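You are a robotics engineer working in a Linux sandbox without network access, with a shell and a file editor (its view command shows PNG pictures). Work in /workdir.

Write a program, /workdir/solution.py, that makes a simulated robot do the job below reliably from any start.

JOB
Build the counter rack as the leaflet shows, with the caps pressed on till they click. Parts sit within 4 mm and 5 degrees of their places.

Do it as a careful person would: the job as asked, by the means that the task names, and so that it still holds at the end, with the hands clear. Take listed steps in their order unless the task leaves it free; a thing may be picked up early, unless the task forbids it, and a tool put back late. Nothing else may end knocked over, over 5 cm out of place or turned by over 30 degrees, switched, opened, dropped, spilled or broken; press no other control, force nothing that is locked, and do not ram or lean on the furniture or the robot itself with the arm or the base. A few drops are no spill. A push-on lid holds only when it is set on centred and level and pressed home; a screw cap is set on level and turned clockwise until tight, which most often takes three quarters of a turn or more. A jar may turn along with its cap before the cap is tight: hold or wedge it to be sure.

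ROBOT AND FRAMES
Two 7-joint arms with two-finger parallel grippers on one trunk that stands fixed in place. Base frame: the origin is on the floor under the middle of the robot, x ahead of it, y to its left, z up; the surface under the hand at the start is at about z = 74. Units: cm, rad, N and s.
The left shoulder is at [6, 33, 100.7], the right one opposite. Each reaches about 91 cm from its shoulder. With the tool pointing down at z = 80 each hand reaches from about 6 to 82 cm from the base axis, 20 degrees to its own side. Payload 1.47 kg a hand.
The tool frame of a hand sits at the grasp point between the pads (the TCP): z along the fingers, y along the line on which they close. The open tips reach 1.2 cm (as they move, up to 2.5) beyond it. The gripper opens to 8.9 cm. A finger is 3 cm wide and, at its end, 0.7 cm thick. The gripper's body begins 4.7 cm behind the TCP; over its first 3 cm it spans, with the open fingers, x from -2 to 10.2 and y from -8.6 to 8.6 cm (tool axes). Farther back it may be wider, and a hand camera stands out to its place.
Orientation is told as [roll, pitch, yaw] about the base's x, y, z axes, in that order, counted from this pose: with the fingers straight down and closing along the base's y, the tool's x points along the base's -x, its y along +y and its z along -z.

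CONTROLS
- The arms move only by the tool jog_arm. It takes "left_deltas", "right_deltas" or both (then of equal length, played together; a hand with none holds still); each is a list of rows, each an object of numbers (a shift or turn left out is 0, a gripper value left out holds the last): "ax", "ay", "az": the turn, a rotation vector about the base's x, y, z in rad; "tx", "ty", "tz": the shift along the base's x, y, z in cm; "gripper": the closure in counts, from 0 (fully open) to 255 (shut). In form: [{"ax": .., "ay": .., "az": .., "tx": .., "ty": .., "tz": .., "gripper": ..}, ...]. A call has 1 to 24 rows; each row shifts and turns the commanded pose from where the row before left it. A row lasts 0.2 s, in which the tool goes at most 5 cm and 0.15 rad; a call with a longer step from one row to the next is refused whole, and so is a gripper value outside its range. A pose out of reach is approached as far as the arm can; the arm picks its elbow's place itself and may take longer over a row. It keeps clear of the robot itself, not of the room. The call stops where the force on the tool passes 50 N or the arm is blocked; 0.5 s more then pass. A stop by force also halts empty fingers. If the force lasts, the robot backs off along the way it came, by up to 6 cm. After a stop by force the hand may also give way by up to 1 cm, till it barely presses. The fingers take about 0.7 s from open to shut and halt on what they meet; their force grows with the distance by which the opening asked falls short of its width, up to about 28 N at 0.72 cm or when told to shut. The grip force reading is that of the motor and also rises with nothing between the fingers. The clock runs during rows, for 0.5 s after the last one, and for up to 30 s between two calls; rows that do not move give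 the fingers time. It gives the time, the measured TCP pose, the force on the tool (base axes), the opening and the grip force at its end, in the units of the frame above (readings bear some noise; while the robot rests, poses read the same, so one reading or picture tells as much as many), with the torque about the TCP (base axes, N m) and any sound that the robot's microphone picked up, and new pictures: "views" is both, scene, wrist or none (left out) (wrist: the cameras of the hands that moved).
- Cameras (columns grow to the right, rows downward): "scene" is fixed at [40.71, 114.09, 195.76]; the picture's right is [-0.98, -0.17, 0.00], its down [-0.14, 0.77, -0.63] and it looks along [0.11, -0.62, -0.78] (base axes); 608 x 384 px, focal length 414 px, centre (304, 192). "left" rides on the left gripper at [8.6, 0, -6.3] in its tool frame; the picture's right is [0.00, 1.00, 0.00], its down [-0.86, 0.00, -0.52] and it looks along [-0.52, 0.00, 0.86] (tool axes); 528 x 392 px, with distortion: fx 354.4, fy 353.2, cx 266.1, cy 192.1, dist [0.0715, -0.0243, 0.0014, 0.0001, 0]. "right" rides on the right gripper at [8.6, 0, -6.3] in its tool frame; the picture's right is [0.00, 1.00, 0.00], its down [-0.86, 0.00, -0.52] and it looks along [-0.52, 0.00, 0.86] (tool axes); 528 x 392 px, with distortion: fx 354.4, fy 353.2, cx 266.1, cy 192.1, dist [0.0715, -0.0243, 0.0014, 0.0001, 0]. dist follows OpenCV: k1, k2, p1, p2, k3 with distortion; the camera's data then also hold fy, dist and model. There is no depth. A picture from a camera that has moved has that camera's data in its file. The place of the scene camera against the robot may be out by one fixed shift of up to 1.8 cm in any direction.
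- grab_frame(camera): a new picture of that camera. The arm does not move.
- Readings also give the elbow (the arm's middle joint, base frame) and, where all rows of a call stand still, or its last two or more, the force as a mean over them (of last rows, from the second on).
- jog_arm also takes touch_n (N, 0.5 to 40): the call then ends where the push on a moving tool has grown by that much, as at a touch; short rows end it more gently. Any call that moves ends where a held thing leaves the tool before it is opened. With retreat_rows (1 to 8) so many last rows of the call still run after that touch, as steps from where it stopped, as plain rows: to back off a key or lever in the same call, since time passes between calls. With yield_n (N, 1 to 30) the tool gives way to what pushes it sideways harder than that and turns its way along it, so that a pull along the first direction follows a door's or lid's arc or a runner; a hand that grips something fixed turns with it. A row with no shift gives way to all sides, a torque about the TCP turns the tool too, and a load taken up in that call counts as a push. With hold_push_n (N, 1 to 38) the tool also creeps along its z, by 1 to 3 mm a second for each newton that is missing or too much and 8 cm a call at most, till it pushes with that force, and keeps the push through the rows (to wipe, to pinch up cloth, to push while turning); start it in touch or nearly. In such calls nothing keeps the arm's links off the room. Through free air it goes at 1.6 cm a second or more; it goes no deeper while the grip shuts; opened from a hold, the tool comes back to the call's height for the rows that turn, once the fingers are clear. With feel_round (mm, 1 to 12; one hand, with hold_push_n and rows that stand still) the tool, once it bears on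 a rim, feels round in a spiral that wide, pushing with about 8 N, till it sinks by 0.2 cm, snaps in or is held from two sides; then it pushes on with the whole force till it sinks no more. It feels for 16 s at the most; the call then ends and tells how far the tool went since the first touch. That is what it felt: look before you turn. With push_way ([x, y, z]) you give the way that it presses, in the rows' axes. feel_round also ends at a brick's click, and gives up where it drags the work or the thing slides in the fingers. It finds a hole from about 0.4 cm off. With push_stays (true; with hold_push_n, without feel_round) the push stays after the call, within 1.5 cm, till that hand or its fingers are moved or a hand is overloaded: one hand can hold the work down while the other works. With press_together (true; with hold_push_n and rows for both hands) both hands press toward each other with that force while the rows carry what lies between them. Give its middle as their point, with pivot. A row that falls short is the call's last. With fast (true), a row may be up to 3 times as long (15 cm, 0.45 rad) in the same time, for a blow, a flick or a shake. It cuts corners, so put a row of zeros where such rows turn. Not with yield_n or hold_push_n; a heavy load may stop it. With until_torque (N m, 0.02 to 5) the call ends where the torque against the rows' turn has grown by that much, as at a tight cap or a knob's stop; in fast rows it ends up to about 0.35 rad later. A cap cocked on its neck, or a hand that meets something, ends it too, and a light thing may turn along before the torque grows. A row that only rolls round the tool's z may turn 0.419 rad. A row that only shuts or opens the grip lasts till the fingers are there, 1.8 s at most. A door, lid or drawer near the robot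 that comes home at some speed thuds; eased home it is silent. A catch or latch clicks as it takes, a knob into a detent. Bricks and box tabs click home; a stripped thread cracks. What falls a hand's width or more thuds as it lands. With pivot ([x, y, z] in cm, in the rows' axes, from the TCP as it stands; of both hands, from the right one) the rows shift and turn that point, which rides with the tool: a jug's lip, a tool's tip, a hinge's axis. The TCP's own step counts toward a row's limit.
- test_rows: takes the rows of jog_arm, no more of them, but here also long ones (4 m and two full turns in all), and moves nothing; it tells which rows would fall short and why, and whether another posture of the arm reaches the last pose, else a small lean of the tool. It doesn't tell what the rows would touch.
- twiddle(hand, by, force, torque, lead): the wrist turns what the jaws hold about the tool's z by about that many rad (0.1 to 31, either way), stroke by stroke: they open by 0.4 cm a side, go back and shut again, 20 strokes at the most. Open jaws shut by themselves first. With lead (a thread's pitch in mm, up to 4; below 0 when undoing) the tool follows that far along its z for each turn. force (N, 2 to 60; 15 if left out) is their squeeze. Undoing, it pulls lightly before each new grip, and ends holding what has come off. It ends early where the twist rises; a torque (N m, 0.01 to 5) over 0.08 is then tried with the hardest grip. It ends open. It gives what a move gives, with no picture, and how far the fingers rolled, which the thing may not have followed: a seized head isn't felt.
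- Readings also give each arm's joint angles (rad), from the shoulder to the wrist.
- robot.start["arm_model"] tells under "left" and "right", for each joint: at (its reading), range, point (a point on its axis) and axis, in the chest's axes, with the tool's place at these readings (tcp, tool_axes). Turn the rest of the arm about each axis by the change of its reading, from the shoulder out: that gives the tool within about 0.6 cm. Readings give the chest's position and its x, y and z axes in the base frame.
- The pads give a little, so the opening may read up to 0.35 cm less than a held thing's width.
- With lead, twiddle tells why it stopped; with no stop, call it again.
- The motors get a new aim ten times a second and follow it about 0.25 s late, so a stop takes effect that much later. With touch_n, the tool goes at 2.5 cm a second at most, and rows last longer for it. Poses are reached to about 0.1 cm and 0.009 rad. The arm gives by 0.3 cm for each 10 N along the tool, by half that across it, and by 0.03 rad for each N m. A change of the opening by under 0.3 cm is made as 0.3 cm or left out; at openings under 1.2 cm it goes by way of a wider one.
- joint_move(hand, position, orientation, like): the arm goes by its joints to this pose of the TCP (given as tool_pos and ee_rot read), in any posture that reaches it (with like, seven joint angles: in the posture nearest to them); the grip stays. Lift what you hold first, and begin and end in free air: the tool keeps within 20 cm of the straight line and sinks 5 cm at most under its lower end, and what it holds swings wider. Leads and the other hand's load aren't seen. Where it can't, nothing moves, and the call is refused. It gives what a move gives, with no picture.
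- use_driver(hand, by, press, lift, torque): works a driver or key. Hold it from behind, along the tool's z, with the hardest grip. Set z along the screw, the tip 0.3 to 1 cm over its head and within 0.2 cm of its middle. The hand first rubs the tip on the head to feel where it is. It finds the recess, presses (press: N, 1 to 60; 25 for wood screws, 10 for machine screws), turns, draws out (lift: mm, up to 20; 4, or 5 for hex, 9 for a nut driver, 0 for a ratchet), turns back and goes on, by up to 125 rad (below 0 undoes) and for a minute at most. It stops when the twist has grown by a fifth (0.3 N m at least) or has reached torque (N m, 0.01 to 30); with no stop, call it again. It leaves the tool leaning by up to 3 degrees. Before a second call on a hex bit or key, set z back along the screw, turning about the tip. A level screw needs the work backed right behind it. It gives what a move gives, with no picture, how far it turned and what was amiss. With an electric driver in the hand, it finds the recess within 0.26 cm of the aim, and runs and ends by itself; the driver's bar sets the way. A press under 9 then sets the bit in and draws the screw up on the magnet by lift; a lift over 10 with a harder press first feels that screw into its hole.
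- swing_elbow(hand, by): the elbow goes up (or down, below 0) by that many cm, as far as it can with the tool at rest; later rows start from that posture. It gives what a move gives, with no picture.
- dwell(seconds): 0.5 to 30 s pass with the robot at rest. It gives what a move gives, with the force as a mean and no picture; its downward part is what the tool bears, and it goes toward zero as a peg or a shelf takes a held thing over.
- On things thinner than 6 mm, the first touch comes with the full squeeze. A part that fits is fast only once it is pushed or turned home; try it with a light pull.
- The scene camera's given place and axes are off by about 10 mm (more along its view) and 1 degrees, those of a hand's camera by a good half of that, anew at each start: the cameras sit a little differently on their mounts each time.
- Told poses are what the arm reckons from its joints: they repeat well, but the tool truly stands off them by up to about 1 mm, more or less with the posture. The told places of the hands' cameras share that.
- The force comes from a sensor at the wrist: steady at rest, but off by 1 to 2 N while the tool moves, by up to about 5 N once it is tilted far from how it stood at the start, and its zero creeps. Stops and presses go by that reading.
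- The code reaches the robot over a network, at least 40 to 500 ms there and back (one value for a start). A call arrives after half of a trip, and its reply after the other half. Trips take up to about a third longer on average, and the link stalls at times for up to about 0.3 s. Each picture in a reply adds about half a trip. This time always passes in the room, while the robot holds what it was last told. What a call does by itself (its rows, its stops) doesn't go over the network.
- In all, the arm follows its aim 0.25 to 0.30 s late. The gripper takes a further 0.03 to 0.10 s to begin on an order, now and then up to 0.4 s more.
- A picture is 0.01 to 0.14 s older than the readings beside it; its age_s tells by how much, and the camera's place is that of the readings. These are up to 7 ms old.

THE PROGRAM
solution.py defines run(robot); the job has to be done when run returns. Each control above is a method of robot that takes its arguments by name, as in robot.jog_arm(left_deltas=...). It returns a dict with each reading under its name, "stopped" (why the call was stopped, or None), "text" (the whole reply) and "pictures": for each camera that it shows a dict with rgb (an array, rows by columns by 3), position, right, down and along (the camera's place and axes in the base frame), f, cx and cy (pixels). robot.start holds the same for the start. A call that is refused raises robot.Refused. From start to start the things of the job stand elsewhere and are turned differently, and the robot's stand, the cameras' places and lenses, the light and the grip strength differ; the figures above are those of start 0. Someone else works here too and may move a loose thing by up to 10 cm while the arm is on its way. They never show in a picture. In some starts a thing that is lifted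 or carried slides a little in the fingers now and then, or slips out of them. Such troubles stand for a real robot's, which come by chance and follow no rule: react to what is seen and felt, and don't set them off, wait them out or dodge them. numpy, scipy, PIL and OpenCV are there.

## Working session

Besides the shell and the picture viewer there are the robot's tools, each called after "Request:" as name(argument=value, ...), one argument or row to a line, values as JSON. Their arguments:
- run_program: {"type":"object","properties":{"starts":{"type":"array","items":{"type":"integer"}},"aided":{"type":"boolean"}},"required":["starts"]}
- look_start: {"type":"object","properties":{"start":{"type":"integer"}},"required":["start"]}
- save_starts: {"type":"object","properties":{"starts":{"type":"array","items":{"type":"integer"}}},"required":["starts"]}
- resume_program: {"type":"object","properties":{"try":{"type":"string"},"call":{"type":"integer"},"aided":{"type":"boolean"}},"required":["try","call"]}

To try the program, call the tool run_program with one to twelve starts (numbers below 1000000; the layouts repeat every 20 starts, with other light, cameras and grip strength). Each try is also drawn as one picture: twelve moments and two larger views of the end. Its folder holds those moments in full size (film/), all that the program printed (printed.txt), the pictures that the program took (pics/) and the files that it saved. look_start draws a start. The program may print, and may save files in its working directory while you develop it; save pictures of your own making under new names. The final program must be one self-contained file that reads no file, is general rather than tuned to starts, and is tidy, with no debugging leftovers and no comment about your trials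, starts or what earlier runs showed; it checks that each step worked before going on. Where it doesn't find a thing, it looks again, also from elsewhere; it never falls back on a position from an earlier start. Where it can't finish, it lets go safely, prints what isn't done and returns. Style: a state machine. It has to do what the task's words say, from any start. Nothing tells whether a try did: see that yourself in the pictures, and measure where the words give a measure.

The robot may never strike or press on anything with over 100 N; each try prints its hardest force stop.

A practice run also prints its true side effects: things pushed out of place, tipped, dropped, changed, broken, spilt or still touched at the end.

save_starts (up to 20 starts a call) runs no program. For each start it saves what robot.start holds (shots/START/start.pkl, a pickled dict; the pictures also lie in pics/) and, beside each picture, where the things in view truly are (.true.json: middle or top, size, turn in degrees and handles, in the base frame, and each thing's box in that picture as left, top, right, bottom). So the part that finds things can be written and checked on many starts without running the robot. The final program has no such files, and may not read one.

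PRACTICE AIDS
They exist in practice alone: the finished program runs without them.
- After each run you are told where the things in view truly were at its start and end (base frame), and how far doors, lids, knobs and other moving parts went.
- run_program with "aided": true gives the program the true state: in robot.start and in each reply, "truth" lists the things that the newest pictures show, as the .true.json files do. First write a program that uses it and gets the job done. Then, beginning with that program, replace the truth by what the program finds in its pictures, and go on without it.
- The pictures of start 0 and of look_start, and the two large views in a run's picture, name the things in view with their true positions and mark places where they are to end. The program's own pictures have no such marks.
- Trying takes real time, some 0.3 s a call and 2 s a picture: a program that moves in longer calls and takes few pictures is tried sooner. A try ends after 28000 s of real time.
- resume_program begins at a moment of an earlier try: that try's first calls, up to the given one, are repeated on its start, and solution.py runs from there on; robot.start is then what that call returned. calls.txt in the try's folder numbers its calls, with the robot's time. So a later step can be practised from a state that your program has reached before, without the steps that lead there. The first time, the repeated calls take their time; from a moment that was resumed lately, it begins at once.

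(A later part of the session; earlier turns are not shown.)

```bash
cd /workdir && cat tmp/mv.py tmp/mv3.py tmp/mv6.py; cat dev/log.py; cat dev/mock.py; ls runs
```

```text
import sys,glob,pickle; sys.path.insert(0,'/workdir/dev')
from common import *; import lib as L; from lib import *
np.set_printoptions(precision=2,suppress=True,linewidth=220)
def moves(pat):
    out=[]
    for d in sorted(glob.glob(f'/workdir/runs/{pat}')):
        f=open(d+'/moves.pkl','rb'); s=int(d.split('start')[1])
        class R: start=load(s%20); Refused=Exception
        cell=Cell(R()); cell.unseen=[]
        while True:
            try: m=pickle.load(f)
            except EOFError: break
            m['cell']=cell; m['run']=d.split('/')[-1]; out.append(m)
    return out
def feats(m):
    cell=m['cell']; a=cell.arms[m['h']=='right']; a.joints=m['q0']; a.other.joints=m['other']; a.opening,a.other.opening=m['opening']
    Q=np.linspace(m['q0'],m['like'],25); T=a.kinematics.frames(Q)[2]; P=T[:,:3,3]
    d=P[-1]-P[0]; t=np.clip((P-P[0])@d/(d@d+1e-9),0,1)
    cell.parts=[]; sp=cell.space(a); g=sp.gaps(Q,hand_solid(a.opening))
    return dict(dq=np.abs(m['like']-m['q0']).max(),dist=norm(d),ang=norm(difference(T[0],T[-1])[1]),astray=norm(P-P[0]-t[:,None]*d).max(),sink=min(P[0,2],P[-1,2])-P[:,2].min(),gap=g.min(),g0=g[0],g1=g[-1])
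if __name__=='__main__':
    M=moves(sys.argv[1]); print(len(M),sum(m['q1'] is None for m in M))
    print(M[5]['text'][:900])
    for m in M:
        f=feats(m)
        if m['q1'] is None or np.abs(m['q1']-m['like']).max()>.08: print(m['run'],m['n'],m['h'],'REF' if m['q1'] is None else m['q1']-m['like'],{k:round(float(v),2) for k,v in f.items()},m['like']-m['q0'])
from mv import *
L.FAR=30.
def pairs(m,Q):
    cell=m['cell']; a=cell.arms[m['h']=='right']; o=a.other; K=a.kinematics
    fr=K.frames(Q); B=link_balls(*fr); T=fr[2]; of=o.kinematics.frames(m['other']); OB=link_balls(*of)[0]; hand=hand_solid(m['opening'][0])
    oh=solid(of[2][0],hand_boxes(m['opening'][1]))
    def hb(balls,r,body=hand): return np.array([(point_gaps(apply(inverse(t),b),body).min(1)-r).min() for t,b in zip(T,balls)])
    out=dict(self=hb(B[:,BODY_BALLS],LINK_RADII[BODY_BALLS]),
      fold=(norm(B[:,FORE_BALLS,None]-B[:,None,:2])-LINK_RADII[:2]-LINK_RADII[FORE_BALLS,None]).min((1,2)),
      other=np.min([(norm(B[:,:,None]-OB)-LINK_RADII-LINK_RADII[:,None]).min((1,2)),hb([OB]*len(T),LINK_RADII),
               (point_gaps(B.reshape(-1,3),oh).min(1).reshape(len(T),-1)-LINK_RADII).min(1),body_gaps(T,hand,oh)],0),
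      table=table_gaps(T,hand))
    return out
if __name__=='__main__':
    M=moves(sys.argv[1]); R=[]
    for m in M:
        p=pairs(m,np.linspace(m['q0'],m['like'],12)); R.append((m,p))
    for k in ('self','fold','other','table'):
        print(k)
        for m,p in sorted(R,key=lambda r:r[1][k].min()+ (10 if r[1][k].min()>r[1][k][0]-.8 else 0))[:12]:
            print('  ',m['run'][-1],m['n'],m['h'][0],'%.1f -> %.1f end %.1f'%(p[k][0],p[k].min(),p[k][-1]),'REF' if m['q1'] is None else 'err %.2f'%np.abs(m['q1']-m['like']).max(),m['q0'][5:],m['like'][5:])
from mv3 import *
M=moves('020_start3')[:270]+moves('020_start4')[:118]+moves('015*')
bad=lambda m: m['q1'] is None or np.abs(m['q1']-m['like']).max()>.3
R=[]
for i,m in enumerate(M):
    if M[i-1]['q1'] is None or M[i-2]['q1'] is None: continue
    p=pairs(m,np.linspace(m['q0'],m['like'],10)); f=feats(m); K=m['cell'].arms[m['h']=='right'].kinematics
    T0,T=K.forward(m['q0']),K.forward(m['like']); sv=np.linalg.svd(K.jacobian(np.linspace(m['q0'],m['like'],10))[1])[1][:,-1]
    R.append(dict(n=m['run'][2]+m['run'][-1]+'/%d'%m['n'],bad=bad(m),ref=m['q1'] is None,q4=m['like'][3],q6=m['like'][5],q6s=m['q0'][5],q4s=m['q0'][3],slack=K.slack(m['like']),other=p['other'].min(),self=p['self'].min(),x=T[0,3],z=T[2,3],dq=f['dq'],sv=sv[-1],svmin=sv.min(),up=T[2,2],up0=T0[2,2],P0=T0[:3,3],P=T[:3,3],h=m['h']))
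pickle.dump(R,open('R.pkl','wb'))
# ---- development logging (not part of the final program)
import pickle as _pk, time as _tm, functools as _ft, os as _os
np.set_printoptions(precision=2, suppress=True, linewidth=200)
_LOG = None
_MOVES = open("moves.pkl", "wb")
_NOW = {"t": 0.0, "n": 0}
def _log(*a):
    global _LOG
    _LOG = _LOG or open("log.txt", "w")
    print(f"[{_NOW['n']} {_NOW['t']:.0f}s]", *a, file=_LOG, flush=True)
_call = Cell.call
def _logged_call(self, control, **kw):
    real = self.robot
    class Spy:
        Refused = real.Refused
        def __getattr__(s, name):
            def f(**k):
                if name == "joint_move":
                    arm = self.arms[k["hand"] == "right"]
                    mv = dict(n=_NOW["n"] + 1, h=k["hand"], q0=arm.joints, like=np.array(k["like"]), other=arm.other.joints, load=arm.load and (arm.load.shape.name, arm.grip),
                              opening=(arm.opening, arm.other.opening), t0=_NOW["t"], cpu=_tm.process_time() - _NOW.get("cpu", 0), parts=[(q.shape.name, q.frame) for q in self.parts])
                try: r = getattr(real, name)(**k)
                except real.Refused as e:
                    if name == "joint_move": _pk.dump(dict(mv, q1=None, text=str(e)), _MOVES); _MOVES.flush()
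                    _log("    REFUSED", name, str(e)[:90]); raise
                _NOW["cpu"] = _tm.process_time()
                if name == "joint_move":
                    q1 = np.array(r[k["hand"] + "_joint angles"])
                    _pk.dump(dict(mv, q1=q1, t1=r["t"], text=r["text"]), _MOVES); _MOVES.flush()
                    if np.abs(q1 - mv["like"]).max() > 0.1: _log("    OTHER POSTURE", mv["q0"], mv["like"], q1)
                _NOW["n"] += 1
                _NOW["t"] = r.get("t", _NOW["t"]); _NOW["last"] = r
                if name == "grab_frame": _NOW["pic"] = r
                else:
                    h = k.get("hand") or ("left" if "left_deltas" in k else "right")
                    rows = k.get(h + "_deltas", [])
                    tot = np.array([sum(x.get(q, 0) for x in rows) for q in ROW_KEYS])
                    extra = [l for l in r["text"].split("\n") if not l.startswith(("left_", "right_", "chest", "t:", "stopped")) and "joints allow" not in l]
                    what = "G%d" % rows[0]["gripper"] if rows and "gripper" in rows[0] else "push%g" % k["hold_push_n"] if "hold_push_n" in k else tot if rows else ""
                    _log("   ", "jog" if rows else "move", h[0].upper(), what, "->", np.array(r[h + "_tool_pos"]), "F", np.array(r[h + "_contact_force"]), "op", r[h + "_opening"], "STOP " + str(r["stopped"])[:(28 if "changed by" in str(r["stopped"]) else 300)] if r["stopped"] else "", "|".join(extra)[:400])
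                return r
            return f
    self.robot = Spy()
    try: return _call(self, control, **kw)
    finally: self.robot = real
Cell.call = _logged_call
def _beliefs(cell):
    return dict(parts=[(q.shape.name, q.frame, q.done) for q in cell.parts],
                arms={a.name: dict(tool=a.tool, opening=a.opening, joints=a.joints, grip=a.grip, load=cell.parts.index(a.load) if a.load else None,
                                   pinch=a.pinch, way_back=a.way_back, error=a.camera.error, tone=a.camera.table_tone) for a in cell.arms})
_look = Arm.look
def _logged_look(self):
    v = _look(self)
    r = _NOW["pic"]; p = dict(r["pictures"][self.name])
    _os.makedirs("rec", exist_ok=True)
    v.number = _NOW["n"]
    _pk.dump(dict(h=self.name, pic=p, blockers=v.blockers, truth=r.get("truth"), error=self.camera.error, tone=self.camera.table_tone, **_beliefs(self.cell)), open(f"rec/{_NOW['n']}.pkl", "wb"))
    _NOW.setdefault("truths", []).append(r.get("truth") or []); del _NOW["truths"][:-3]
    return v
Arm.look = _logged_look
_NAMES = {"rack upright": UPRIGHT, "rack beam": BEAM, "rack deck": DECK, "upright cap": CAP, "rack plinth": PLINTH}
def _err(part):
    T = [t for ts in _NOW.get("truths", [])[::-1] for t in ts if _NAMES.get(t["name"]) is part.shape]
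    if not T: return ""
    c = apply(part.frame, part.shape.bounds.mean(1))
    t = min(T, key=lambda t: round(norm(c - t["centre"]) / 1.5))
    return f"err {c - t['centre']} tilt {math.acos(min(1, abs(part.frame[2, 2]))) / DEG:.1f}/{t['tilt']}"
def _delta(a, b):
    s, w = difference(a, b); return f"{s} {(w / DEG).round(1)}"
def _wrap(name, before=None, after=None):
    f = globals()[name]
    @_ft.wraps(f)
    def g(*a, **k):
        memo = before(*a, **k) if before else None
        r = f(*a, **k)
        if after: after(memo, r, *a, **k)
        return r
    globals()[name] = g
def _nums(views): return [v.number for v in views]
_wrap("best_fit", after=lambda m, r, *a, **k: _NOW.update(fit=r))
_wrap("refit", after=lambda m, r, cell, part, views, *a: r.support > 0.33 or _log("  faint", part.shape.name, part.centre, _nums(views), "sup %.2f n %d" % r[1:3], "GONE" * int(is_gone(r))))
_wrap("right_way_up", after=lambda m, r, views, shape, frame, b: r is frame or _log("  cap flipped", apply(r, CAP.middle), _nums(views), r[2, :3]))
_wrap("press_home", lambda place, p: _log("  press", p.arm.name, place.name, place.part.centre, "cost %.1f" % p.cost, "z", p.offset[:3, 2], "lean %.0f" % (math.asin(p.offset[2, 0]) / DEG)))
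_wrap("sight_rack", after=lambda m, r, cell, views, wanted: len(wanted) == 1 and _log("  rack", wanted[0].centre, _err(wanted[0])))
_wrap("sight_loose", lambda arm, part: part.frame, lambda m, r, arm, part: _log("  loose", part.shape.name, _delta(m, part.frame), "sup %.2f n %d" % _NOW["fit"][1:3], _err(part)))
_wrap("sight_load", lambda arm, v: arm.load.frame, lambda m, r, arm, v: _log("  load", _nums(v), _delta(m, arm.load.frame), "sup %.2f n %d" % _NOW["fit"][1:3]))
_wrap("sight_work", lambda arm, *a: arm.load.frame, lambda m, r, arm, pts, bearers=(), *a: _log("  work", _delta(m, arm.load.frame), _err(arm.load), *[_err(b) for b in bearers[:1]]))
_wrap("sight_seated", after=lambda m, r, cell, place, views: _log("  seated", _nums(views), _delta(place.goal(), place.part.frame), "misfit %.2f" % r, _err(place.part)))
_wrap("take_up", lambda p: _log("  pick", p.arm.name, p.part.shape.name, p.part.centre, "cost %.1f" % p.cost, "at", p.tool[:3, 3], "z", p.tool[:3, 2], "y", p.tool[:3, 1], p.width))
_wrap("hand_over", lambda g, tool, w, q: _log("  handover from", g.name, "at", tool[:3, 3], "z", tool[:3, 2], "y", tool[:3, 1]))
_wrap("put_in", lambda arm, place, plan, **k: _log("  put", arm.name, place.name, place.goal()[:3, 3], "cost %.1f drop %.1f" % (plan.cost, plan.drop), "z", (place.goal() @ plan.symmetry @ inverse(arm.grip))[:3, 2]))
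_wrap("take_stock", lambda cell, *a: list(cell.parts), lambda m, r, cell, views, *a: _log("  stock", _nums(views)[::len(views) - 1], *[f"{p.shape.name[0]}{p.centre.round(1)}{'' if p.frame[2, 2] > .99 else p.frame[2, :3].round(1)}" for p in cell.parts if p not in m]))
for _c in (Placing, Plugging, SettingDown):
    def _mk(f):
        def g(self):
            h = self.height; r = f(self); _log("  settle", bool(r), "height %.2f -> %.2f" % (h, self.height), "to end", _delta(self.part.frame, self.end)); return r
        return g
    _c.settle = _mk(_c.settle)
for _s in State:
    if _s is not State.END:
        def _mk(f, nm):
            def g(self):
                _log(nm, "cpu %.0f" % _tm.process_time()); _NOW["job"] = self
                _os.makedirs("snap", exist_ok=True)
                if not _os.path.exists(f"snap/{_NOW['n']}.pkl"):
                    _pk.dump(dict(places=[self.cell.parts.index(p.part) if p.part else None for p in self.places], lost=[(q.shape.name, q.frame, self.cell.parts.index(q) if q in self.cell.parts else None) for q in self.lost],
                                  unsure=self.unsure, clearing=self.clearing, **_beliefs(self.cell)), open(f"snap/{_NOW['n']}.pkl", "wb"))
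                try: return f(self)
                except (Setback, Lost) as e:
                    _log("!!", nm, e, "sup %.2f n %d" % tuple(_NOW.get("fit", [0, 0, 0])[1:3])); raise
            return g
        setattr(Job, _s.name.lower(), _mk(getattr(Job, _s.name.lower()), _s.name))
"""planner-only run: perfect perception, kinematic robot.  mock.py [-v] [-dP] layouts"""
import sys,time,traceback,io,contextlib; sys.path.insert(0,'/workdir/dev')
from common import *; import lib as L; from lib import *
np.set_printoptions(precision=2,suppress=True,linewidth=200)
V='-v' in sys.argv; DROP=float(next((a[2:] for a in sys.argv if a.startswith('-d')),0))
class R:
    class Refused(Exception): pass
    def __init__(s,n):
        s.start=load(n); s.st={k:v for k,v in s.start.items() if k!='pictures'}; s.hint=0; s.rng=np.random.default_rng(n); s.t=0; s.pics=0
    def K(s,h): return s.job.cell.arms[h=='right'].kinematics
    def set(s,h,q):
        T=s.K(h).forward(q); s.st[h+'_joint angles']=q; s.st[h+'_tool_pos']=T[:3,3]; s.st[h+'_ee_rot']=Rotation.from_matrix(T[:3,:3]@TOOL_DOWN).as_euler('xyz')
    def reply(s,text=''): return dict(s.st,stopped=None,text=text)
    def joint_move(s,hand,position,orientation,like):
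        s.set(hand,np.array(like)); s.t+=3.5
        a=s.job.cell.arms[hand=='right']
        if a.load and s.rng.random()<DROP: s.st[hand+'_opening']=0.; s.lost.append((a.load.shape,np.array(position))); s.dropped.append(a.load); LOG.append('DROP')
        return s.reply()
    def jog_arm(s,left_deltas=None,right_deltas=None,**kw):
        h='left' if left_deltas else 'right'; rows=left_deltas or right_deltas; q=np.array(s.st[h+'_joint angles']); T=s.K(h).forward(q); s.t+=.7
        for r in rows:
            d=np.array([r.get(k,0.) for k in ROW_KEYS]); T=pose(T[:3,3]+d[:3],turn(d[3:])@T[:3,:3]); s.t+=max(.2,norm(d[:3])/2.5)
            q,e=s.K(h).follow(q,T[None],6); q=q[0]
            if e[0]>.15 or s.K(h).slack(q)<0: LOG.append('SHORT%.1f'%e[0])
            if 'gripper' in r: s.st[h+'_opening']=s.hint if r['gripper']==255 else FULL_OPENING*(1-r['gripper']/255)
        s.set(h,q); return dict(s.reply('click' if 'hold_push_n' in kw else ''),stopped='touch' if s.st[h+'_opening']==0 and abs(sum(r.get('tz',0) for r in rows)+2)<.01 else None)
class Vw:
    def __init__(s,arm): s.frame=arm.tool@CAMERA
def look(arm): arm.cell.robot.pics+=1; return Vw(arm)
L.Arm.look=look
L.find_plinth=lambda cell,views: next(p for p in cell.robot.P if p.shape is PLINTH).frame
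L.still_there=lambda *a: True
def stock(cell,views,hints=()):
    r=cell.robot; cell.parts+=[h for h in hints if h not in r.dropped]; cell.parts+=[p for p in r.P if p.shape is not PLINTH]; r.P=[]
    for sh,at in r.lost:
        rests=[sh.alike[k][:3,:3] for k in range(len(sh.alike))] if sh in (CAP,BEAM) else RESTS[sh][-3:]
        for k in range(500):
            Rr=turn(Z*r.rng.uniform(0,7))@rests[r.rng.integers(len(rests))]
            c=at+r.rng.normal(0,3+k/20,3); c[0]=max(c[0],34)
            f=sh.resting(pose(c-Rr@sh.middle,Rr),TABLE)
            if body_gaps(f[None],solid(pose(),sh.hull),merged([solid(*p.blocker) for p in cell.parts]))[0]>.1: break
        cell.parts.append(Part(sh,f)); LOG.append(str(cell.parts[-1].centre[:2].round())+str(f[2,:3].round()))
    r.lost=[]
L.take_stock=stock; L.adjust=lambda *a,**k: None
L.sight_rack=lambda *a: []
for n in ('sight_loose','sight_load','sight_seated'): setattr(L,n,lambda *a,**k: 0)
ow=L.watch
def watch(*a,**k):
    n=0
    for v in ow(*a,**k): n+=1; yield v
    LOG.append('V%d'%n)
L.watch=watch
g=L.grasp
def grasp(arm,part,tool,width,*a): arm.cell.robot.hint=width; return g(arm,part,tool,width,*a)
L.grasp=grasp
def tag(name,f):
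    o=getattr(L,name)
    def w(*a,**k):
        LOG.append(f(*a,**k))
        if V: print(LOG[-1],file=sys.stderr)
        return o(*a,**k)
    setattr(L,name,w)
tag('take_up',lambda p:'|%s%s%.0f'%(p.part.shape.name[0],p.arm.name[0].upper(),p.cost)); tag('press_home',lambda pl,p:(setattr(p.arm.cell.robot,'hint',0),'P%s%.0f'%(p.arm.name[0].upper(),np.degrees(np.arcsin(p.offset[2,0]))))[1]); tag('hand_over',lambda *a:'H'); tag('put_in',lambda a,p,pl,**k:'S' if isinstance(p,Spot) else 'i%.0f'%pl.cost+('^%.1f'%pl.drop if pl.drop else ''))
for s in [int(a) for a in sys.argv[1:] if a[0]!='-']:
    LOG=[]; r=R(s); r.P=found_parts(s); r.lost=[]; r.dropped=[]; t=time.time(); r.job=Job(r); out=io.StringIO()
    try:
        with contextlib.redirect_stdout(out): r.job.run()
    except Exception: traceback.print_exc()
    msgs=[l for l in out.getvalue().split('\n') if l and not l.endswith('is in.') and not l.endswith('has clicked.') and 'slipped' not in l]
    print(s,'cpu %.0fs robot %.0fs pics %d'%(time.time()-t,r.t,r.pics),''.join(x if x[0] in '|HSi' else ' '+x+' ' for x in LOG),msgs[:6],msgs[6:][-1:],flush=True)
002_start0
003_start0
004_start7
005_start7
006_start0
006_start1
006_start14
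006_start2
007_start10
007_start13
007_start15
007_start16
007_start17
007_start18
007_start19
007_start3
007_start4
007_start5
007_start8
007_start9
008_start0
008_start12
008_start2
008_start9
009_start12
010_start12
011_start12
012_start13
012_start9
013_start0
013_start12
013_start18
013_start2
013_start6
013_start9
014_start21
014_start23
014_start27
014_start34
015_start3
015_start4
016_start4
017_start4
018_start4
019_start4
020_start3
020_start4
```

```bash
cd /workdir && grep -c "" runs/01[34]*/printed.txt; grep -hv "is in\.\|has clicked" runs/01[34]*/printed.txt | cut -c1-150 | sort | uniq -c | sort -rn | head -50
```

```text
runs/013_start0/printed.txt:24
runs/013_start12/printed.txt:28
runs/013_start18/printed.txt:21
runs/013_start2/printed.txt:15
runs/013_start6/printed.txt:19
runs/013_start9/printed.txt:39
runs/014_start21/printed.txt:19
runs/014_start23/printed.txt:68
runs/014_start27/printed.txt:24
runs/014_start34/printed.txt:22
     26 INSERT: the deck is not to be seen in the fingers
     16 CHOOSE: the cap is out of reach
      9 INSERT: the cap of the near right upright does not go in
      8 SURVEY: not yet found: beam
      7 CHOOSE: there is no way in for the lower far beam
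      5 The rack is built.
      5 SET_DOWN: there is no spot to set the deck down
      4 SURVEY: not yet found: deck
      3 PICK: the beam did not come between the fingers
      3 INSERT: the cap has slid in the fingers
      2 PICK: the cap is no longer where it was
      2 INSERT: the cap slipped out of the fingers
      2 INSERT: the beam is no longer where it was
      2 HAND_OVER: the left arm did not get to its posture
      2 CHOOSE: the deck is out of reach
      1 Traceback (most recent call last):
      1 The upper far beam does not seem to sit right.
      1 SET_DOWN: the deck slipped out of the fingers
      1 SET_DOWN: the cap has slid in the fingers
      1 RuntimeError: time cap
      1 PICK: the upright is no longer where it was
      1 PICK: the left hand touched something on its way to the cap
      1 PICK: the left hand did not get hold of the cap
      1 PICK: the deck slipped out of the fingers
      1 PICK: the beam slipped out of the fingers
      1 PICK: the beam is no longer where it was
      1 Not done: upper far beam, upper deck, cap of the far left upright, cap of the far right upright, cap of the near left upright, cap of the near right u
      1 Not done: upper deck, cap of the far left upright, cap of the far right upright, cap of the near left upright, cap of the near right upright
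      1 Not done: lower far beam, lower deck, upper far beam, upper near beam, upper deck, cap of the far left upright, cap of the far right upright, cap of t
      1 Not done: cap of the near right upright
      1 INSERT: the plinth is no longer where it was
      1   File "solution.py", line 2854, in _capped
      1   File "solution.py", line 2844, in g
      1   File "solution.py", line 2745, in run
      1   File "solution.py", line 2609, in survey
      1   File "solution.py", line 2573, in look_about
      1   File "solution.py", line 2496, in run
      1   File "solution.py", line 1985, in tour
      1   File "solution.py", line 1429, in go_to_best
      1   File "solution.py", line 1325, in move_joints
      1   File "solution.py", line 1318, in travel
      1   File "<frozen runpy>", line 88, in _run_code
      1   File "<frozen runpy>", line 203, in _run_module_as_main
      1     ~~~~~~~~~~~~~~~~^^^^^^^
      1     ~~~~~~~~~~~~~~^^
      1     ~~~~~~~~~~^^^^^^^^^^^^^^^^^^^^
      1     views = tour(cell, 8.0 if self.unrest else 0.0)
      1     try: return f(self)
      1     state = getattr(self, state.name.lower())()
```

```bash
cd /workdir && cat dev/sl; grep -n '!!' runs/014_start27/log.txt runs/014_start34/log.txt runs/014_start21/log.txt | cut -c1-170
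```

```text
#!/bin/bash
# short log: sl RUN FROM TO [width] [regex to leave out]
awk -v a=$2 -v b=$3 '{n=substr($1,2)+0; if(n>=a&&n<=b)print}' /workdir/runs/$1/log.txt | grep -v "\] ROUTE\|\] CHOOSE\|\] PICK\|\] INSERT\|\] RECOVER\|\] HAND_OVER\|\] SET_DOWN" | grep -v -E "${5:-zzzz}" | sed -e 's/  */ /g' -e 's/\[ /[/g' -e 's/-0\.\([] ]\)/0\1/g' -e 's/0\.\([] ]\)/0\1/g' -e 's/ \]/]/g' -e 's/\([[ -]\)0\./\1./g' -e 's/ 0 0 0\]/]/' -e 's/^\[\([0-9]*\) [0-9]*s\]/\1/' | cut -c1-${4:-190}
runs/014_start27/log.txt:85:[81 150s] !! PICK the upright is no longer where it was sup 0.29 n 83
runs/014_start27/log.txt:452:[420 738s] !! CHOOSE the deck is out of reach sup 0.55 n 37
runs/014_start27/log.txt:480:[458 797s] !! CHOOSE the deck is out of reach sup 0.66 n 663
runs/014_start27/log.txt:567:[547 941s] !! PICK the left hand did not get hold of the cap sup 0.66 n 16
runs/014_start27/log.txt:576:[552 948s] !! PICK the cap is no longer where it was sup 0.00 n 16
runs/014_start34/log.txt:298:[267 508s] !! PICK the deck slipped out of the fingers sup 0.76 n 98
runs/014_start34/log.txt:625:[569 1025s] !! PICK the left hand touched something on its way to the cap sup 0.85 n 26
runs/014_start34/log.txt:633:[573 1030s] !! PICK the cap is no longer where it was sup 0.00 n 26
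```

```bash
cd /workdir && dev/sl 014_start27 72 112 170 "move"; echo ....; dev/sl 014_start27 405 500 170 "move|jog"; echo ....; dev/sl 014_start27 538 590 170 "move"; echo; echo ....;  dev/sl 014_start34 560 615 170 move
```

```text
72 jog L [-.16 .3 -.09] -> [72.54 4.41 93.35] F [0 -.3 -.7] op 2.0 
73 jog L [0 0 -6.3] -> [72.54 4.39 87.45] F [.3 -.3 .5] op 2.0 STOP stopped in row 21 (left hand 
73 settle True height .14 -> .14 to end [-.01 .03 -.14] [0 0 -.1]
74 jog L G166 -> [72.54 4.39 87.44] F [.4 -.3 .4] op 3.11 
75 jog L [-.03 5.68 5.64] -> [72.54 10.16 93.02] F [.1 .1 .5] op 3.11 
77 seated [76, 77] [.01 .08 .03] [.6 0 .1] misfit .08 err [.14 -.09 .07] tilt .6/0
77 pick right upright [52.2 39.21 84.75] cost 4.3 at [-.97 0 13.46] z [.97 0 -.26] y [0 1. 0] 2.0
80 jog R G94 -> [52.28 30.55 89.57] F [-.3 .6 .4] op 5.63 
81 !! PICK the upright is no longer where it was sup .29 n 83
81 SURVEY cpu 39
86 jog L G212 -> [44.34 53.1 111.67] F [.1 -.1 .4] op 1.51 
101 jog R G212 -> [47.96 -56.2 116.47] F [0 .1 -.1] op 1.44 
....
412 load [408, 412] [-.01 .06 .03] [.2 -.3 0] sup .55 n 37
413 work [-.01 .01 0] [.2 -.4 .2] err [.13 -.01 -.02] tilt .7/1 err [.07 -.1 .05] tilt .1/0
413 settle True height .08 -> .08 to end [-.07 -.1 -.08] [0 .7 -.2]
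419 seated [416, 419] [.11 0 .07] [.2 -.7 -.2] misfit .17 err [.11 -.15 -.03] tilt .7/0
420 !! CHOOSE the deck is out of reach sup .55 n 37
420 SURVEY cpu 104
458 stock [425, 458] d[61.1 15.9 76.2][0 0 -1.]
458 !! CHOOSE the deck is out of reach sup .66 n 663
458 SURVEY cpu 108
495 stock [464, 495] d[61.1 15.9 75.4]
495 pick left deck [61.09 15.87 75.4] cost 3.9 at [-.37 -7.05 4.32] z [.17 0 -.98] y [0 1. 0] .3
498 loose deck [-.06 -.01 0] [0 0 -.1] sup .72 n 103 err [.13 -.04 0] tilt .0/0
....
542 jog L G74 -> [36.18 4.89 83.82] F [.6 .1 .4] op 6.32 
543 loose cap [-.07 .08 0] [0 0 .3] sup .66 n 16 err [.07 .03 0] tilt .0/0
544 jog L [.94 1.33 -2.77 0 0 .01] -> [37.03 6.21 81.03] F [.7 .2 .5] op 6.32 
545 jog L [1.47 1.89 -4.16] -> [38.61 8.11 76.87] F [.3 0 .4] op 6.32 
546 jog L G255 -> [38.58 8.14 76.89] F [.7 .1 .3] op .0 
547 jog L G74 -> [38.61 8.1 76.89] F [.3 .2 .3] op 6.32 
547 !! PICK the left hand did not get hold of the cap sup .66 n 16
548 jog L [-1.47 -1.89 4.16] -> [37.08 6.25 81.07] F [.5 0 .5] op 6.32 
549 jog L [-.94 -1.33 2.77 0 0 -.01] -> [36.16 4.91 83.86] F [.5 .3 .3] op 6.32 
549 pick left cap [39.27 9.03 74.9] cost 3.1 at [-1.09 0 2.89] z [.5 0 -.87] y [0 -1. 0] 2.7
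551 jog L G74 -> [36.16 4.92 83.85] F [.4 .2 .7] op 6.32 
552 !! PICK the cap is no longer where it was sup .00 n 16
552 SURVEY cpu 126
555 jog L G212 -> [40.63 41.96 115.51] F [.4 -.2 .7] op 1.48 
590 stock [557, 590] c[49. 10.3 74.9]
590 pick left cap [49. 10.34 74.9] cost 4.7 at [1.09 0 2.89] z [-.5 0 -.87] y [0 -1. 0] 2.7

....
560 jog R [2.2 .55 -4.56] -> [72.71 -13.54 100.94] F [-.1 .1 .1] op .0 
561 jog R [0 0 -2.] -> [72.79 -13.45 100.21] F [-.5 -.3 .7] op .0 STOP stopped in row 2 (right hand 
562 jog R push24 -> [72.9 -13.39 100.08] F [-1.4 -1.4 22.9] op .0 heard: snap
563 jog R [-.23 -.16 .93 -.01 .02 0] -> [72.63 -13.59 100.06] F [.2 .2 13.4] op .0 
564 jog R [-2.16 -.51 5.5] -> [70.32 -14.2 104.23] F [-.3 -.2 0] op .0 
564 pick left cap [36.86 7.51 74.9] cost 3.1 at [0 0 2.78] z [0 0 -1.] y [-1. 0 0] 2.7
566 jog L G74 -> [36.84 7.53 84.82] F [-.5 1. 0] op 6.32 
567 loose cap [.07 .02 0] [0 0 -.3] sup .85 n 26 err [.13 -.07 0] tilt .0/0
568 jog L [.07 .02 -3.2] -> [36.95 7.59 81.58] F [-.5 .6 .2] op 6.32 
569 jog L [0 0 -4.8] -> [36.94 7.53 77.83] F [-1. .7 1.4] op 6.32 STOP stopped in row 5 (left hand) 
569 !! PICK the left hand touched something on its way to the cap sup .85 n 26
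570 jog L [-.01 0 3.75] -> [36.9 7.57 81.61] F [-.6 .9 0] op 6.32 
571 jog L [-.07 -.02 3.2] -> [36.86 7.52 84.74] F [-.7 .6 .1] op 6.32 
571 pick left cap [36.93 7.53 74.9] cost 2.4 at [0 0 2.78] z [0 0 -1.] y [-1. 0 0] 2.7
572 jog L G74 -> [36.87 7.52 84.74] F [-.9 1. .1] op 6.32 
573 !! PICK the cap is no longer where it was sup .00 n 26
573 SURVEY cpu 144
576 jog L G212 -> [40.41 56.28 108.25] F [-.4 .9 0] op 1.52 
590 jog R G212 -> [46.02 -48.39 113.32] F [.3 .3 -.3] op 1.48 
607 stock [579, 607] c[40.1 12.2 74.9]
607 pick left cap [40.09 12.16 74.9] cost 3.5 at [0 1.09 2.89] z [0 -.5 -.87] y [1. 0 0] 2.7
610 jog L G74 -> [40.37 17.24 83.81] F [-.4 -1. .8] op 6.32 
611 loose cap [.13 .39 0] [0 0 0] sup .75 n 26 err [.21 .35 0] tilt .0/0
612 jog L [.04 -1.21 -2.78] -> [40.39 16.1 81.08] F [-.6 -1.1 .9] op 6.32 
613 jog L [-.13 -2.4 -4.16] -> [40.28 13.61 76.9] F [-.5 -1. .7] op 6.32 
614 jog L G255 -> [40.23 13.65 76.95] F [-.6 -1.1 1.1] op 2.72 
615 jog L [0 0 4.5] -> [40.24 13.63 81.41] F [-.3 -1.4 1.] op 2.72 
615 put left cap of the near left upright [59.6 13.44 95.4] cost 2.4 drop .0 z [.5 -.01 -.86]
```

```bash
cd /workdir && cat dev/src/52_detect.py; grep -n "stock" runs/014_start27/log.txt | cut -c1-600
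```

```text
# --------------------------------------------------------------------------------------
# Finding the parts in a set of pictures
# --------------------------------------------------------------------------------------

WHOLE_TABLE = np.array([(26.0, 100.0), (-82.0, 82.0)])
GOOD_SUPPORT, NEW_SUPPORT = 0.32, 0.4


class Chart:
    """The pictures laid over one another on level planes: what lies in a plane agrees in all."""

    SCALE, BORDER = 3, 72

    def __init__(self, views, tall=()):
        self.views, self.origin, self.layers = views, WHOLE_TABLE[:, 0], {}
        self.cells = (np.diff(WHOLE_TABLE)[:, 0] // 2).astype(int) + 1
        self.size = self.cells * 2 * self.SCALE
        self.sources = []
        for view in views:
            clear = 1 - cv2.dilate(view.cover([*view.blockers, *(part.blocker for part in tall)]), np.ones((5, 5)))
            clear[[0, -1]] = clear[:, [0, -1]] = 0
            tones = cv2.GaussianBlur(view.rgb @ COLOUR_AXES, (0, 0), 0.8)
            self.sources.append((cv2.merge([*cv2.split(tones), clear.astype(np.float32)]), cv2.merge(view.classes[:COOL])))

    def place(self, cell):
        return self.origin + (np.asarray(cell) + 0.5) / self.SCALE

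    def layer(self, height):
        """Maps of the colour classes, and of the edges by the cosine and sine of twice their way."""
        if height not in self.layers:
            axes = [start + 2 * np.arange(-1, count + 1) + 1 for start, count in zip(self.origin, self.cells)]
            grid, rim = np.stack(np.meshgrid(*axes, [height], indexing="ij"), -1)[:, :, 0], 2 * self.SCALE
            total, weight = np.zeros((*self.size, 6), np.float32), np.zeros((*self.size, 1), np.float32)
            for view, (tones, classes) in zip(self.views, self.sources):
                pixels = cv2.resize(view.project(grid).astype(np.float32), None, fx=rim, fy=rim)[rim:-rim, rim:-rim]
                flat = sample(tones, pixels)
                clear = cv2.erode(np.ascontiguousarray(flat[..., 3]), np.ones((3, 3)))[..., None]
                gx, gy = (cv2.Sobel(flat, -1, k, 1 - k)[..., :3] / (4 * flat[..., :1] + 100) for k in (0, 1))
                xx, yy, xy = dot(gx, gx), dot(gy, gy), dot(gx, gy)
                edges = cv2.merge([xx - yy, 2 * xy]) / (xx + yy + 0.07 ** 2)[..., None]
                total[..., :4] += sample(classes, pixels) * clear
                total[..., 4:] += edges * clear
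                weight += clear
            maps = (total / (weight + 0.2)).transpose(2, 0, 1)
            self.layers[height] = np.pad(maps, ((0, 0), (self.BORDER,) * 2, (self.BORDER,) * 2))
        return self.layers[height]

    def probes(self, shape, rest):
        """Where to look for the shape's colour, for other colours and for its level edges."""
        coarse = np.isinf(shape.spacing) & ~shape.printed
        points, normals = apply(rest, shape.points[coarse]), shape.normals[coarse] @ rest[:3, :3].T
        upper = normals[..., 2].min(1) > -0.9
        points, normals = points[upper], normals[upper]
        outward = unit((normals * (np.abs(normals[..., 2:]) < 0.9) * (1, 1, 0)).sum(1))
        outer = ~shape.contains(apply(inverse(rest), points + 1.2 * outward - 0.2 * Z)) & (dot(outward, points - rest[:3, 3]) > 0)
        chosen = np.random.default_rng(0).permutation(np.nonzero(outer)[0])[:40]
        points, outward, level = points[chosen], outward[chosen], normals[chosen, :, 2].max(1) > 0.9
        low = np.round(points[:, 2] * 2) / 2
        heights = np.where(points[:, 2] < TABLE + 7, low, 3 * np.round(points[:, 2] / 3))
        return points, outward, level, heights

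    def guesses(self, shape, rest):
        """Scores and frames for the shape, lying as in rest but shifted and turned on the level."""
        points, outward, level, heights = self.probes(shape, rest)
        layers, colour = [self.layer(height) for height in heights], min(shape.colour, LIGHT)
        period = math.pi if shape is BAR else 2 * math.pi / len(shape.symmetry)
        step = np.clip(0.55 / norm(points[:, :2]).max(), 3 * DEG, 15 * DEG)
        best, best_yaw = np.zeros(self.size, np.float32), np.zeros(self.size, np.float32)
        for yaw in np.arange(0, period, step):
            rotation, score = turn(yaw * Z), np.zeros(self.size, np.float32)
            for point, way, edge, maps in zip(points @ rotation.T, outward @ rotation.T, level, layers):
                terms = [(colour, -0.5, 1.0), (colour, 1.1, -0.6)]
                if edge:
                    terms += [(4, 0.0, way[0] ** 2 - way[1] ** 2), (5, 0.0, 2 * way[0] * way[1])]
                for channel, offset, weight in terms:
                    x, y = (self.BORDER + round(self.SCALE * (point[k] + offset * way[k])) for k in (0, 1))
                    cv2.scaleAdd(maps[channel, x:x + self.size[0], y:y + self.size[1]], weight / len(points), score, score)
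            best_yaw[score > best] = yaw
            np.maximum(best, score, out=best)
        peaks = np.argwhere((best >= cv2.dilate(best, np.ones((7, 7)))) & (best > 0.45))
        return [(best[x, y], pose((*self.place((x, y)), 0), turn(best_yaw[x, y] * Z)) @ rest) for x, y in peaks]


def overlaps(shape, frame, parts, depth=0.5):
    """Whether the shape would reach into the table or into a part; a thing may stand in the holder."""
    others = merged([solid(part.frame, part.shape.hull if part.shape is LEAFLET else part.shape.boxes)
                     for part in parts if part.shape is not HOLDER])
    body = solid(pose(), shape.hull if shape is LEAFLET else shape.boxes)
    return min(body_gaps(frame[None], body, others)[0], table_gaps(frame[None], body)[0]) < -depth


def levelled(shape, frame):
    """The frame, turned about the shape's middle until its steepest axis is upright."""
    steepest = frame[:3, np.argmax(np.abs(frame[2, :3]))]
    lean = cross(steepest * np.sign(steepest[2]), Z)
    return turned(frame, unit(lean) * math.asin(min(1, norm(lean))), apply(frame, shape.middle))


def settled(views, shape, fit, blockers):
    """The fit, or one that rests squarely on the table if that suits the pictures as well."""
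    rest = shape.resting(levelled(shape, fit.frame), TABLE)
    if norm(apply(rest, shape.corners) - apply(fit.frame, shape.corners)).max() > 1.5:
        return fit
    resting = fit_pose(views, shape, rest, on_table(0.5, 0.05), blockers, (5, 2))
    sunk = apply(fit.frame, shape.corners)[:, 2].min() < TABLE + 0.3
    return resting if resting.support > (0.8 if sunk else 0.97) * fit.support else fit


def evidence(fit):
    return (fit.support - 0.25) * math.sqrt(fit.count)


def best_fit(views, shape, frames, freedom, blockers, reaches=(7, 3, 2), centre=None, trust=1.0):
    """The best of the fits that begin at each of the frames; the first one's evidence counts trust times."""
    if len(frames) > 3:
        fits = [fit_pose(views, shape, frame, freedom, blockers, reaches[:1], centre) for frame in frames[1:]]
        frames = [frames[0], *(fit.frame for fit in sorted(fits, key=evidence)[-3:])]
    first, *others = (fit_pose(views, shape, frame, freedom, blockers, reaches, centre) for frame in frames)
    return max([first, *(fit for fit in others if evidence(fit) > trust * evidence(first))], key=evidence)


def turned_over(shape, frame):
    """The frame, and those in which the shape lies in the same spot with another side up."""
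    bottom = apply(frame, shape.corners)[:, 2].min()
    return [shape.resting(frame @ alike, bottom) for alike in shape.alike]


def right_way_up(views, shape, frame, blockers):
    """A cap has the same outline upside down, but its top is even and its hollow is not."""
    if shape is not CAP:
        return frame
    grid, votes = np.array(list(itertools.product(np.linspace(-0.95, 0.95, 7), repeat=2))), 0.0
    for view in views:
        facing = unit(view.frame[:3, 3] - apply(frame, CAP.middle)) @ frame[:3, 2]
        points = apply(frame, np.column_stack([grid, np.full(len(grid), CAP_HEIGHT * (facing > 0))]))
        pixels = view.project(points)
        if abs(facing) > 0.4 and view.holds(pixels).all() and view.unblocked(points, blockers).all():
            darkest, brightest = np.percentile(sample(cv2.blur(view.rgb, (3, 3)), pixels[None]).sum(-1), (10, 90))
            votes += facing * (2 * ramp(brightest / (darkest + 1), 1.22, 1.5) - 1) / norm(points[0] - view.frame[:3, 3])
    return frame @ CAP_FLIP if votes > 0 else frame


def usual_guesses(chart, shape):
    """Frames at which the shape may stand on the table as it was laid out, each with its variants."""
    rest = shape.resting(pose(rotation=LEAFLET_LEAN if shape is LEAFLET else np.eye(3)), TABLE)
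    spins = pose(rotation=turn(np.outer(np.arange(0, 360, 30 if shape is UPRIGHT else 360) * DEG, Z)))
    return [(score, frame @ spins) for score, frame in chart.guesses(shape, rest)]


def fallen_guesses(chart, shape, heights):
    """Frames at which the shape may have come to lie, on any side and on top of other things."""
    template, rotation = (BAR, turn(X * math.pi / 2)) if shape is UPRIGHT else (shape, np.eye(3))
    rest = pose(-rotation @ shape.middle, rotation)
    return [(score, turned_over(shape, frame)) for height in heights
            for score, frame in chart.guesses(template, template.resting(rest, height))]


def is_double(views, shape, frame, parts):
    """Whether the pictures show a known part of the same kind where the shape would be."""
    twins = [(part.frame, grown(shape.hull, 0.5)) for part in parts if part.shape is shape]
    axis = np.argmax(np.diff(shape.bounds))
    points = apply(frame, shape.middle + np.outer(np.linspace(-0.4, 0.4, 5), np.diff(shape.bounds)[axis] * np.eye(3)[axis]))
    hits = [~view.unblocked(1.3 * points - 0.3 * view.frame[:3, 3], twins) & view.unblocked(points)
            for view in views if view.holds(view.project(points)).all()]
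    return bool(hits) and np.mean(hits) > 0.7


def examine(views, shape, frames, freedom, others):
    """The best fit from these frames; one that does not agree with the other parts has no support."""
    blockers = [part.blocker for part in others]
    fit = fit_pose(views, shape, frames[0], freedom, blockers, (7,))
    if fit.support > 0.5 * GOOD_SUPPORT:
        fit = best_fit(views, shape, frames, freedom, blockers)
    if fit.support > 0.8 * GOOD_SUPPORT:
        fit = best_fit(views, shape, turned_over(shape, fit.frame), freedom, blockers, (5, 3, 2), trust=1.02)
        fit = settled(views, shape, fit, blockers)
        if evidence(fit) < 1.6 or overlaps(shape, fit.frame, others) or is_double(views, shape, fit.frame, others):
            return fit._replace(support=0.8 * GOOD_SUPPORT)
    return fit


def confirm(views, shape, guesses, known, freedom, least):
    """Fits the likeliest guesses and yields the parts that the pictures bear out, till too many have failed."""
    others, patience = list(known), 2.0
    for _, frames in sorted(guesses, key=lambda guess: -guess[0]):
        frames = [frame for frame in frames if not overlaps(shape, frame, others, 0.9)]
        if frames and not is_double(views, shape, frames[0], others):
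            fit = examine(views, shape, frames, freedom, others)
            if fit.support > least:
                others.append(Part(shape, right_way_up(views, shape, fit.frame, [other.blocker for other in others])))
                yield others[-1]
            elif (patience := patience - 0.04 - fit.support) < 0:
                return


def find(chart, shape, wanted, known, hints=(), shelves=()):
    """Up to so many parts of the shape besides the known ones; hints are frames at which one may be."""
    found = []

    def search(guesses, freedom, least):
        found.extend(itertools.islice(confirm(chart.views, shape, guesses, [*known, *found], freedom, least), wanted - len(found)))

    search([(0, [frame]) for frame in hints], any_way(0.8, 0.08), NEW_SUPPORT)
    if len(found) < wanted:
        search(usual_guesses(chart, shape), np.diag([0.6, 0.6, 0.3, 0.004, 0.004, 0.15]), GOOD_SUPPORT)
    if len(found) < wanted and len(shape.alike) > 1:
        search(fallen_guesses(chart, shape, [*TABLE + np.arange(4.0), *shelves]), any_way(0.7, 0.08), NEW_SUPPORT)
    return found
17:[27 34s]   stock [3, 27] d[61.2 15.9 76.3][ 0. -0. -1.] d[ 61.6 -60.7  75.4] b[ 64.8 -29.6  75.1] b[ 64.6 -44.9  75.1] b[ 63.7 -41.   75.1] b[ 68.2 -35.   75.1] h[65.7 33.  75.5] l[ 91.9 -33.6  79.4][0.8 0.  0.6] u[72.4 43.7 84.8] u[52.2 39.2 84.8] u[57.2 26.7 84.8] u[93.3 28.8 84.8] c[ 35.9 -17.2  74.9] c[ 50.7 -22.2  74.9] c[53.  -5.9 74.9] c[85.4 -3.7 74.9]
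111:[118 199s]   stock [89, 118] u[52.2 39.2 84.8]
478:[458 797s]   stock [425, 458] d[61.1 15.9 76.2][ 0. -0. -1.]
505:[495 850s]   stock [464, 495] d[61.1 15.9 75.4]
602:[590 998s]   stock [557, 590] c[49.  10.3 74.9]
```

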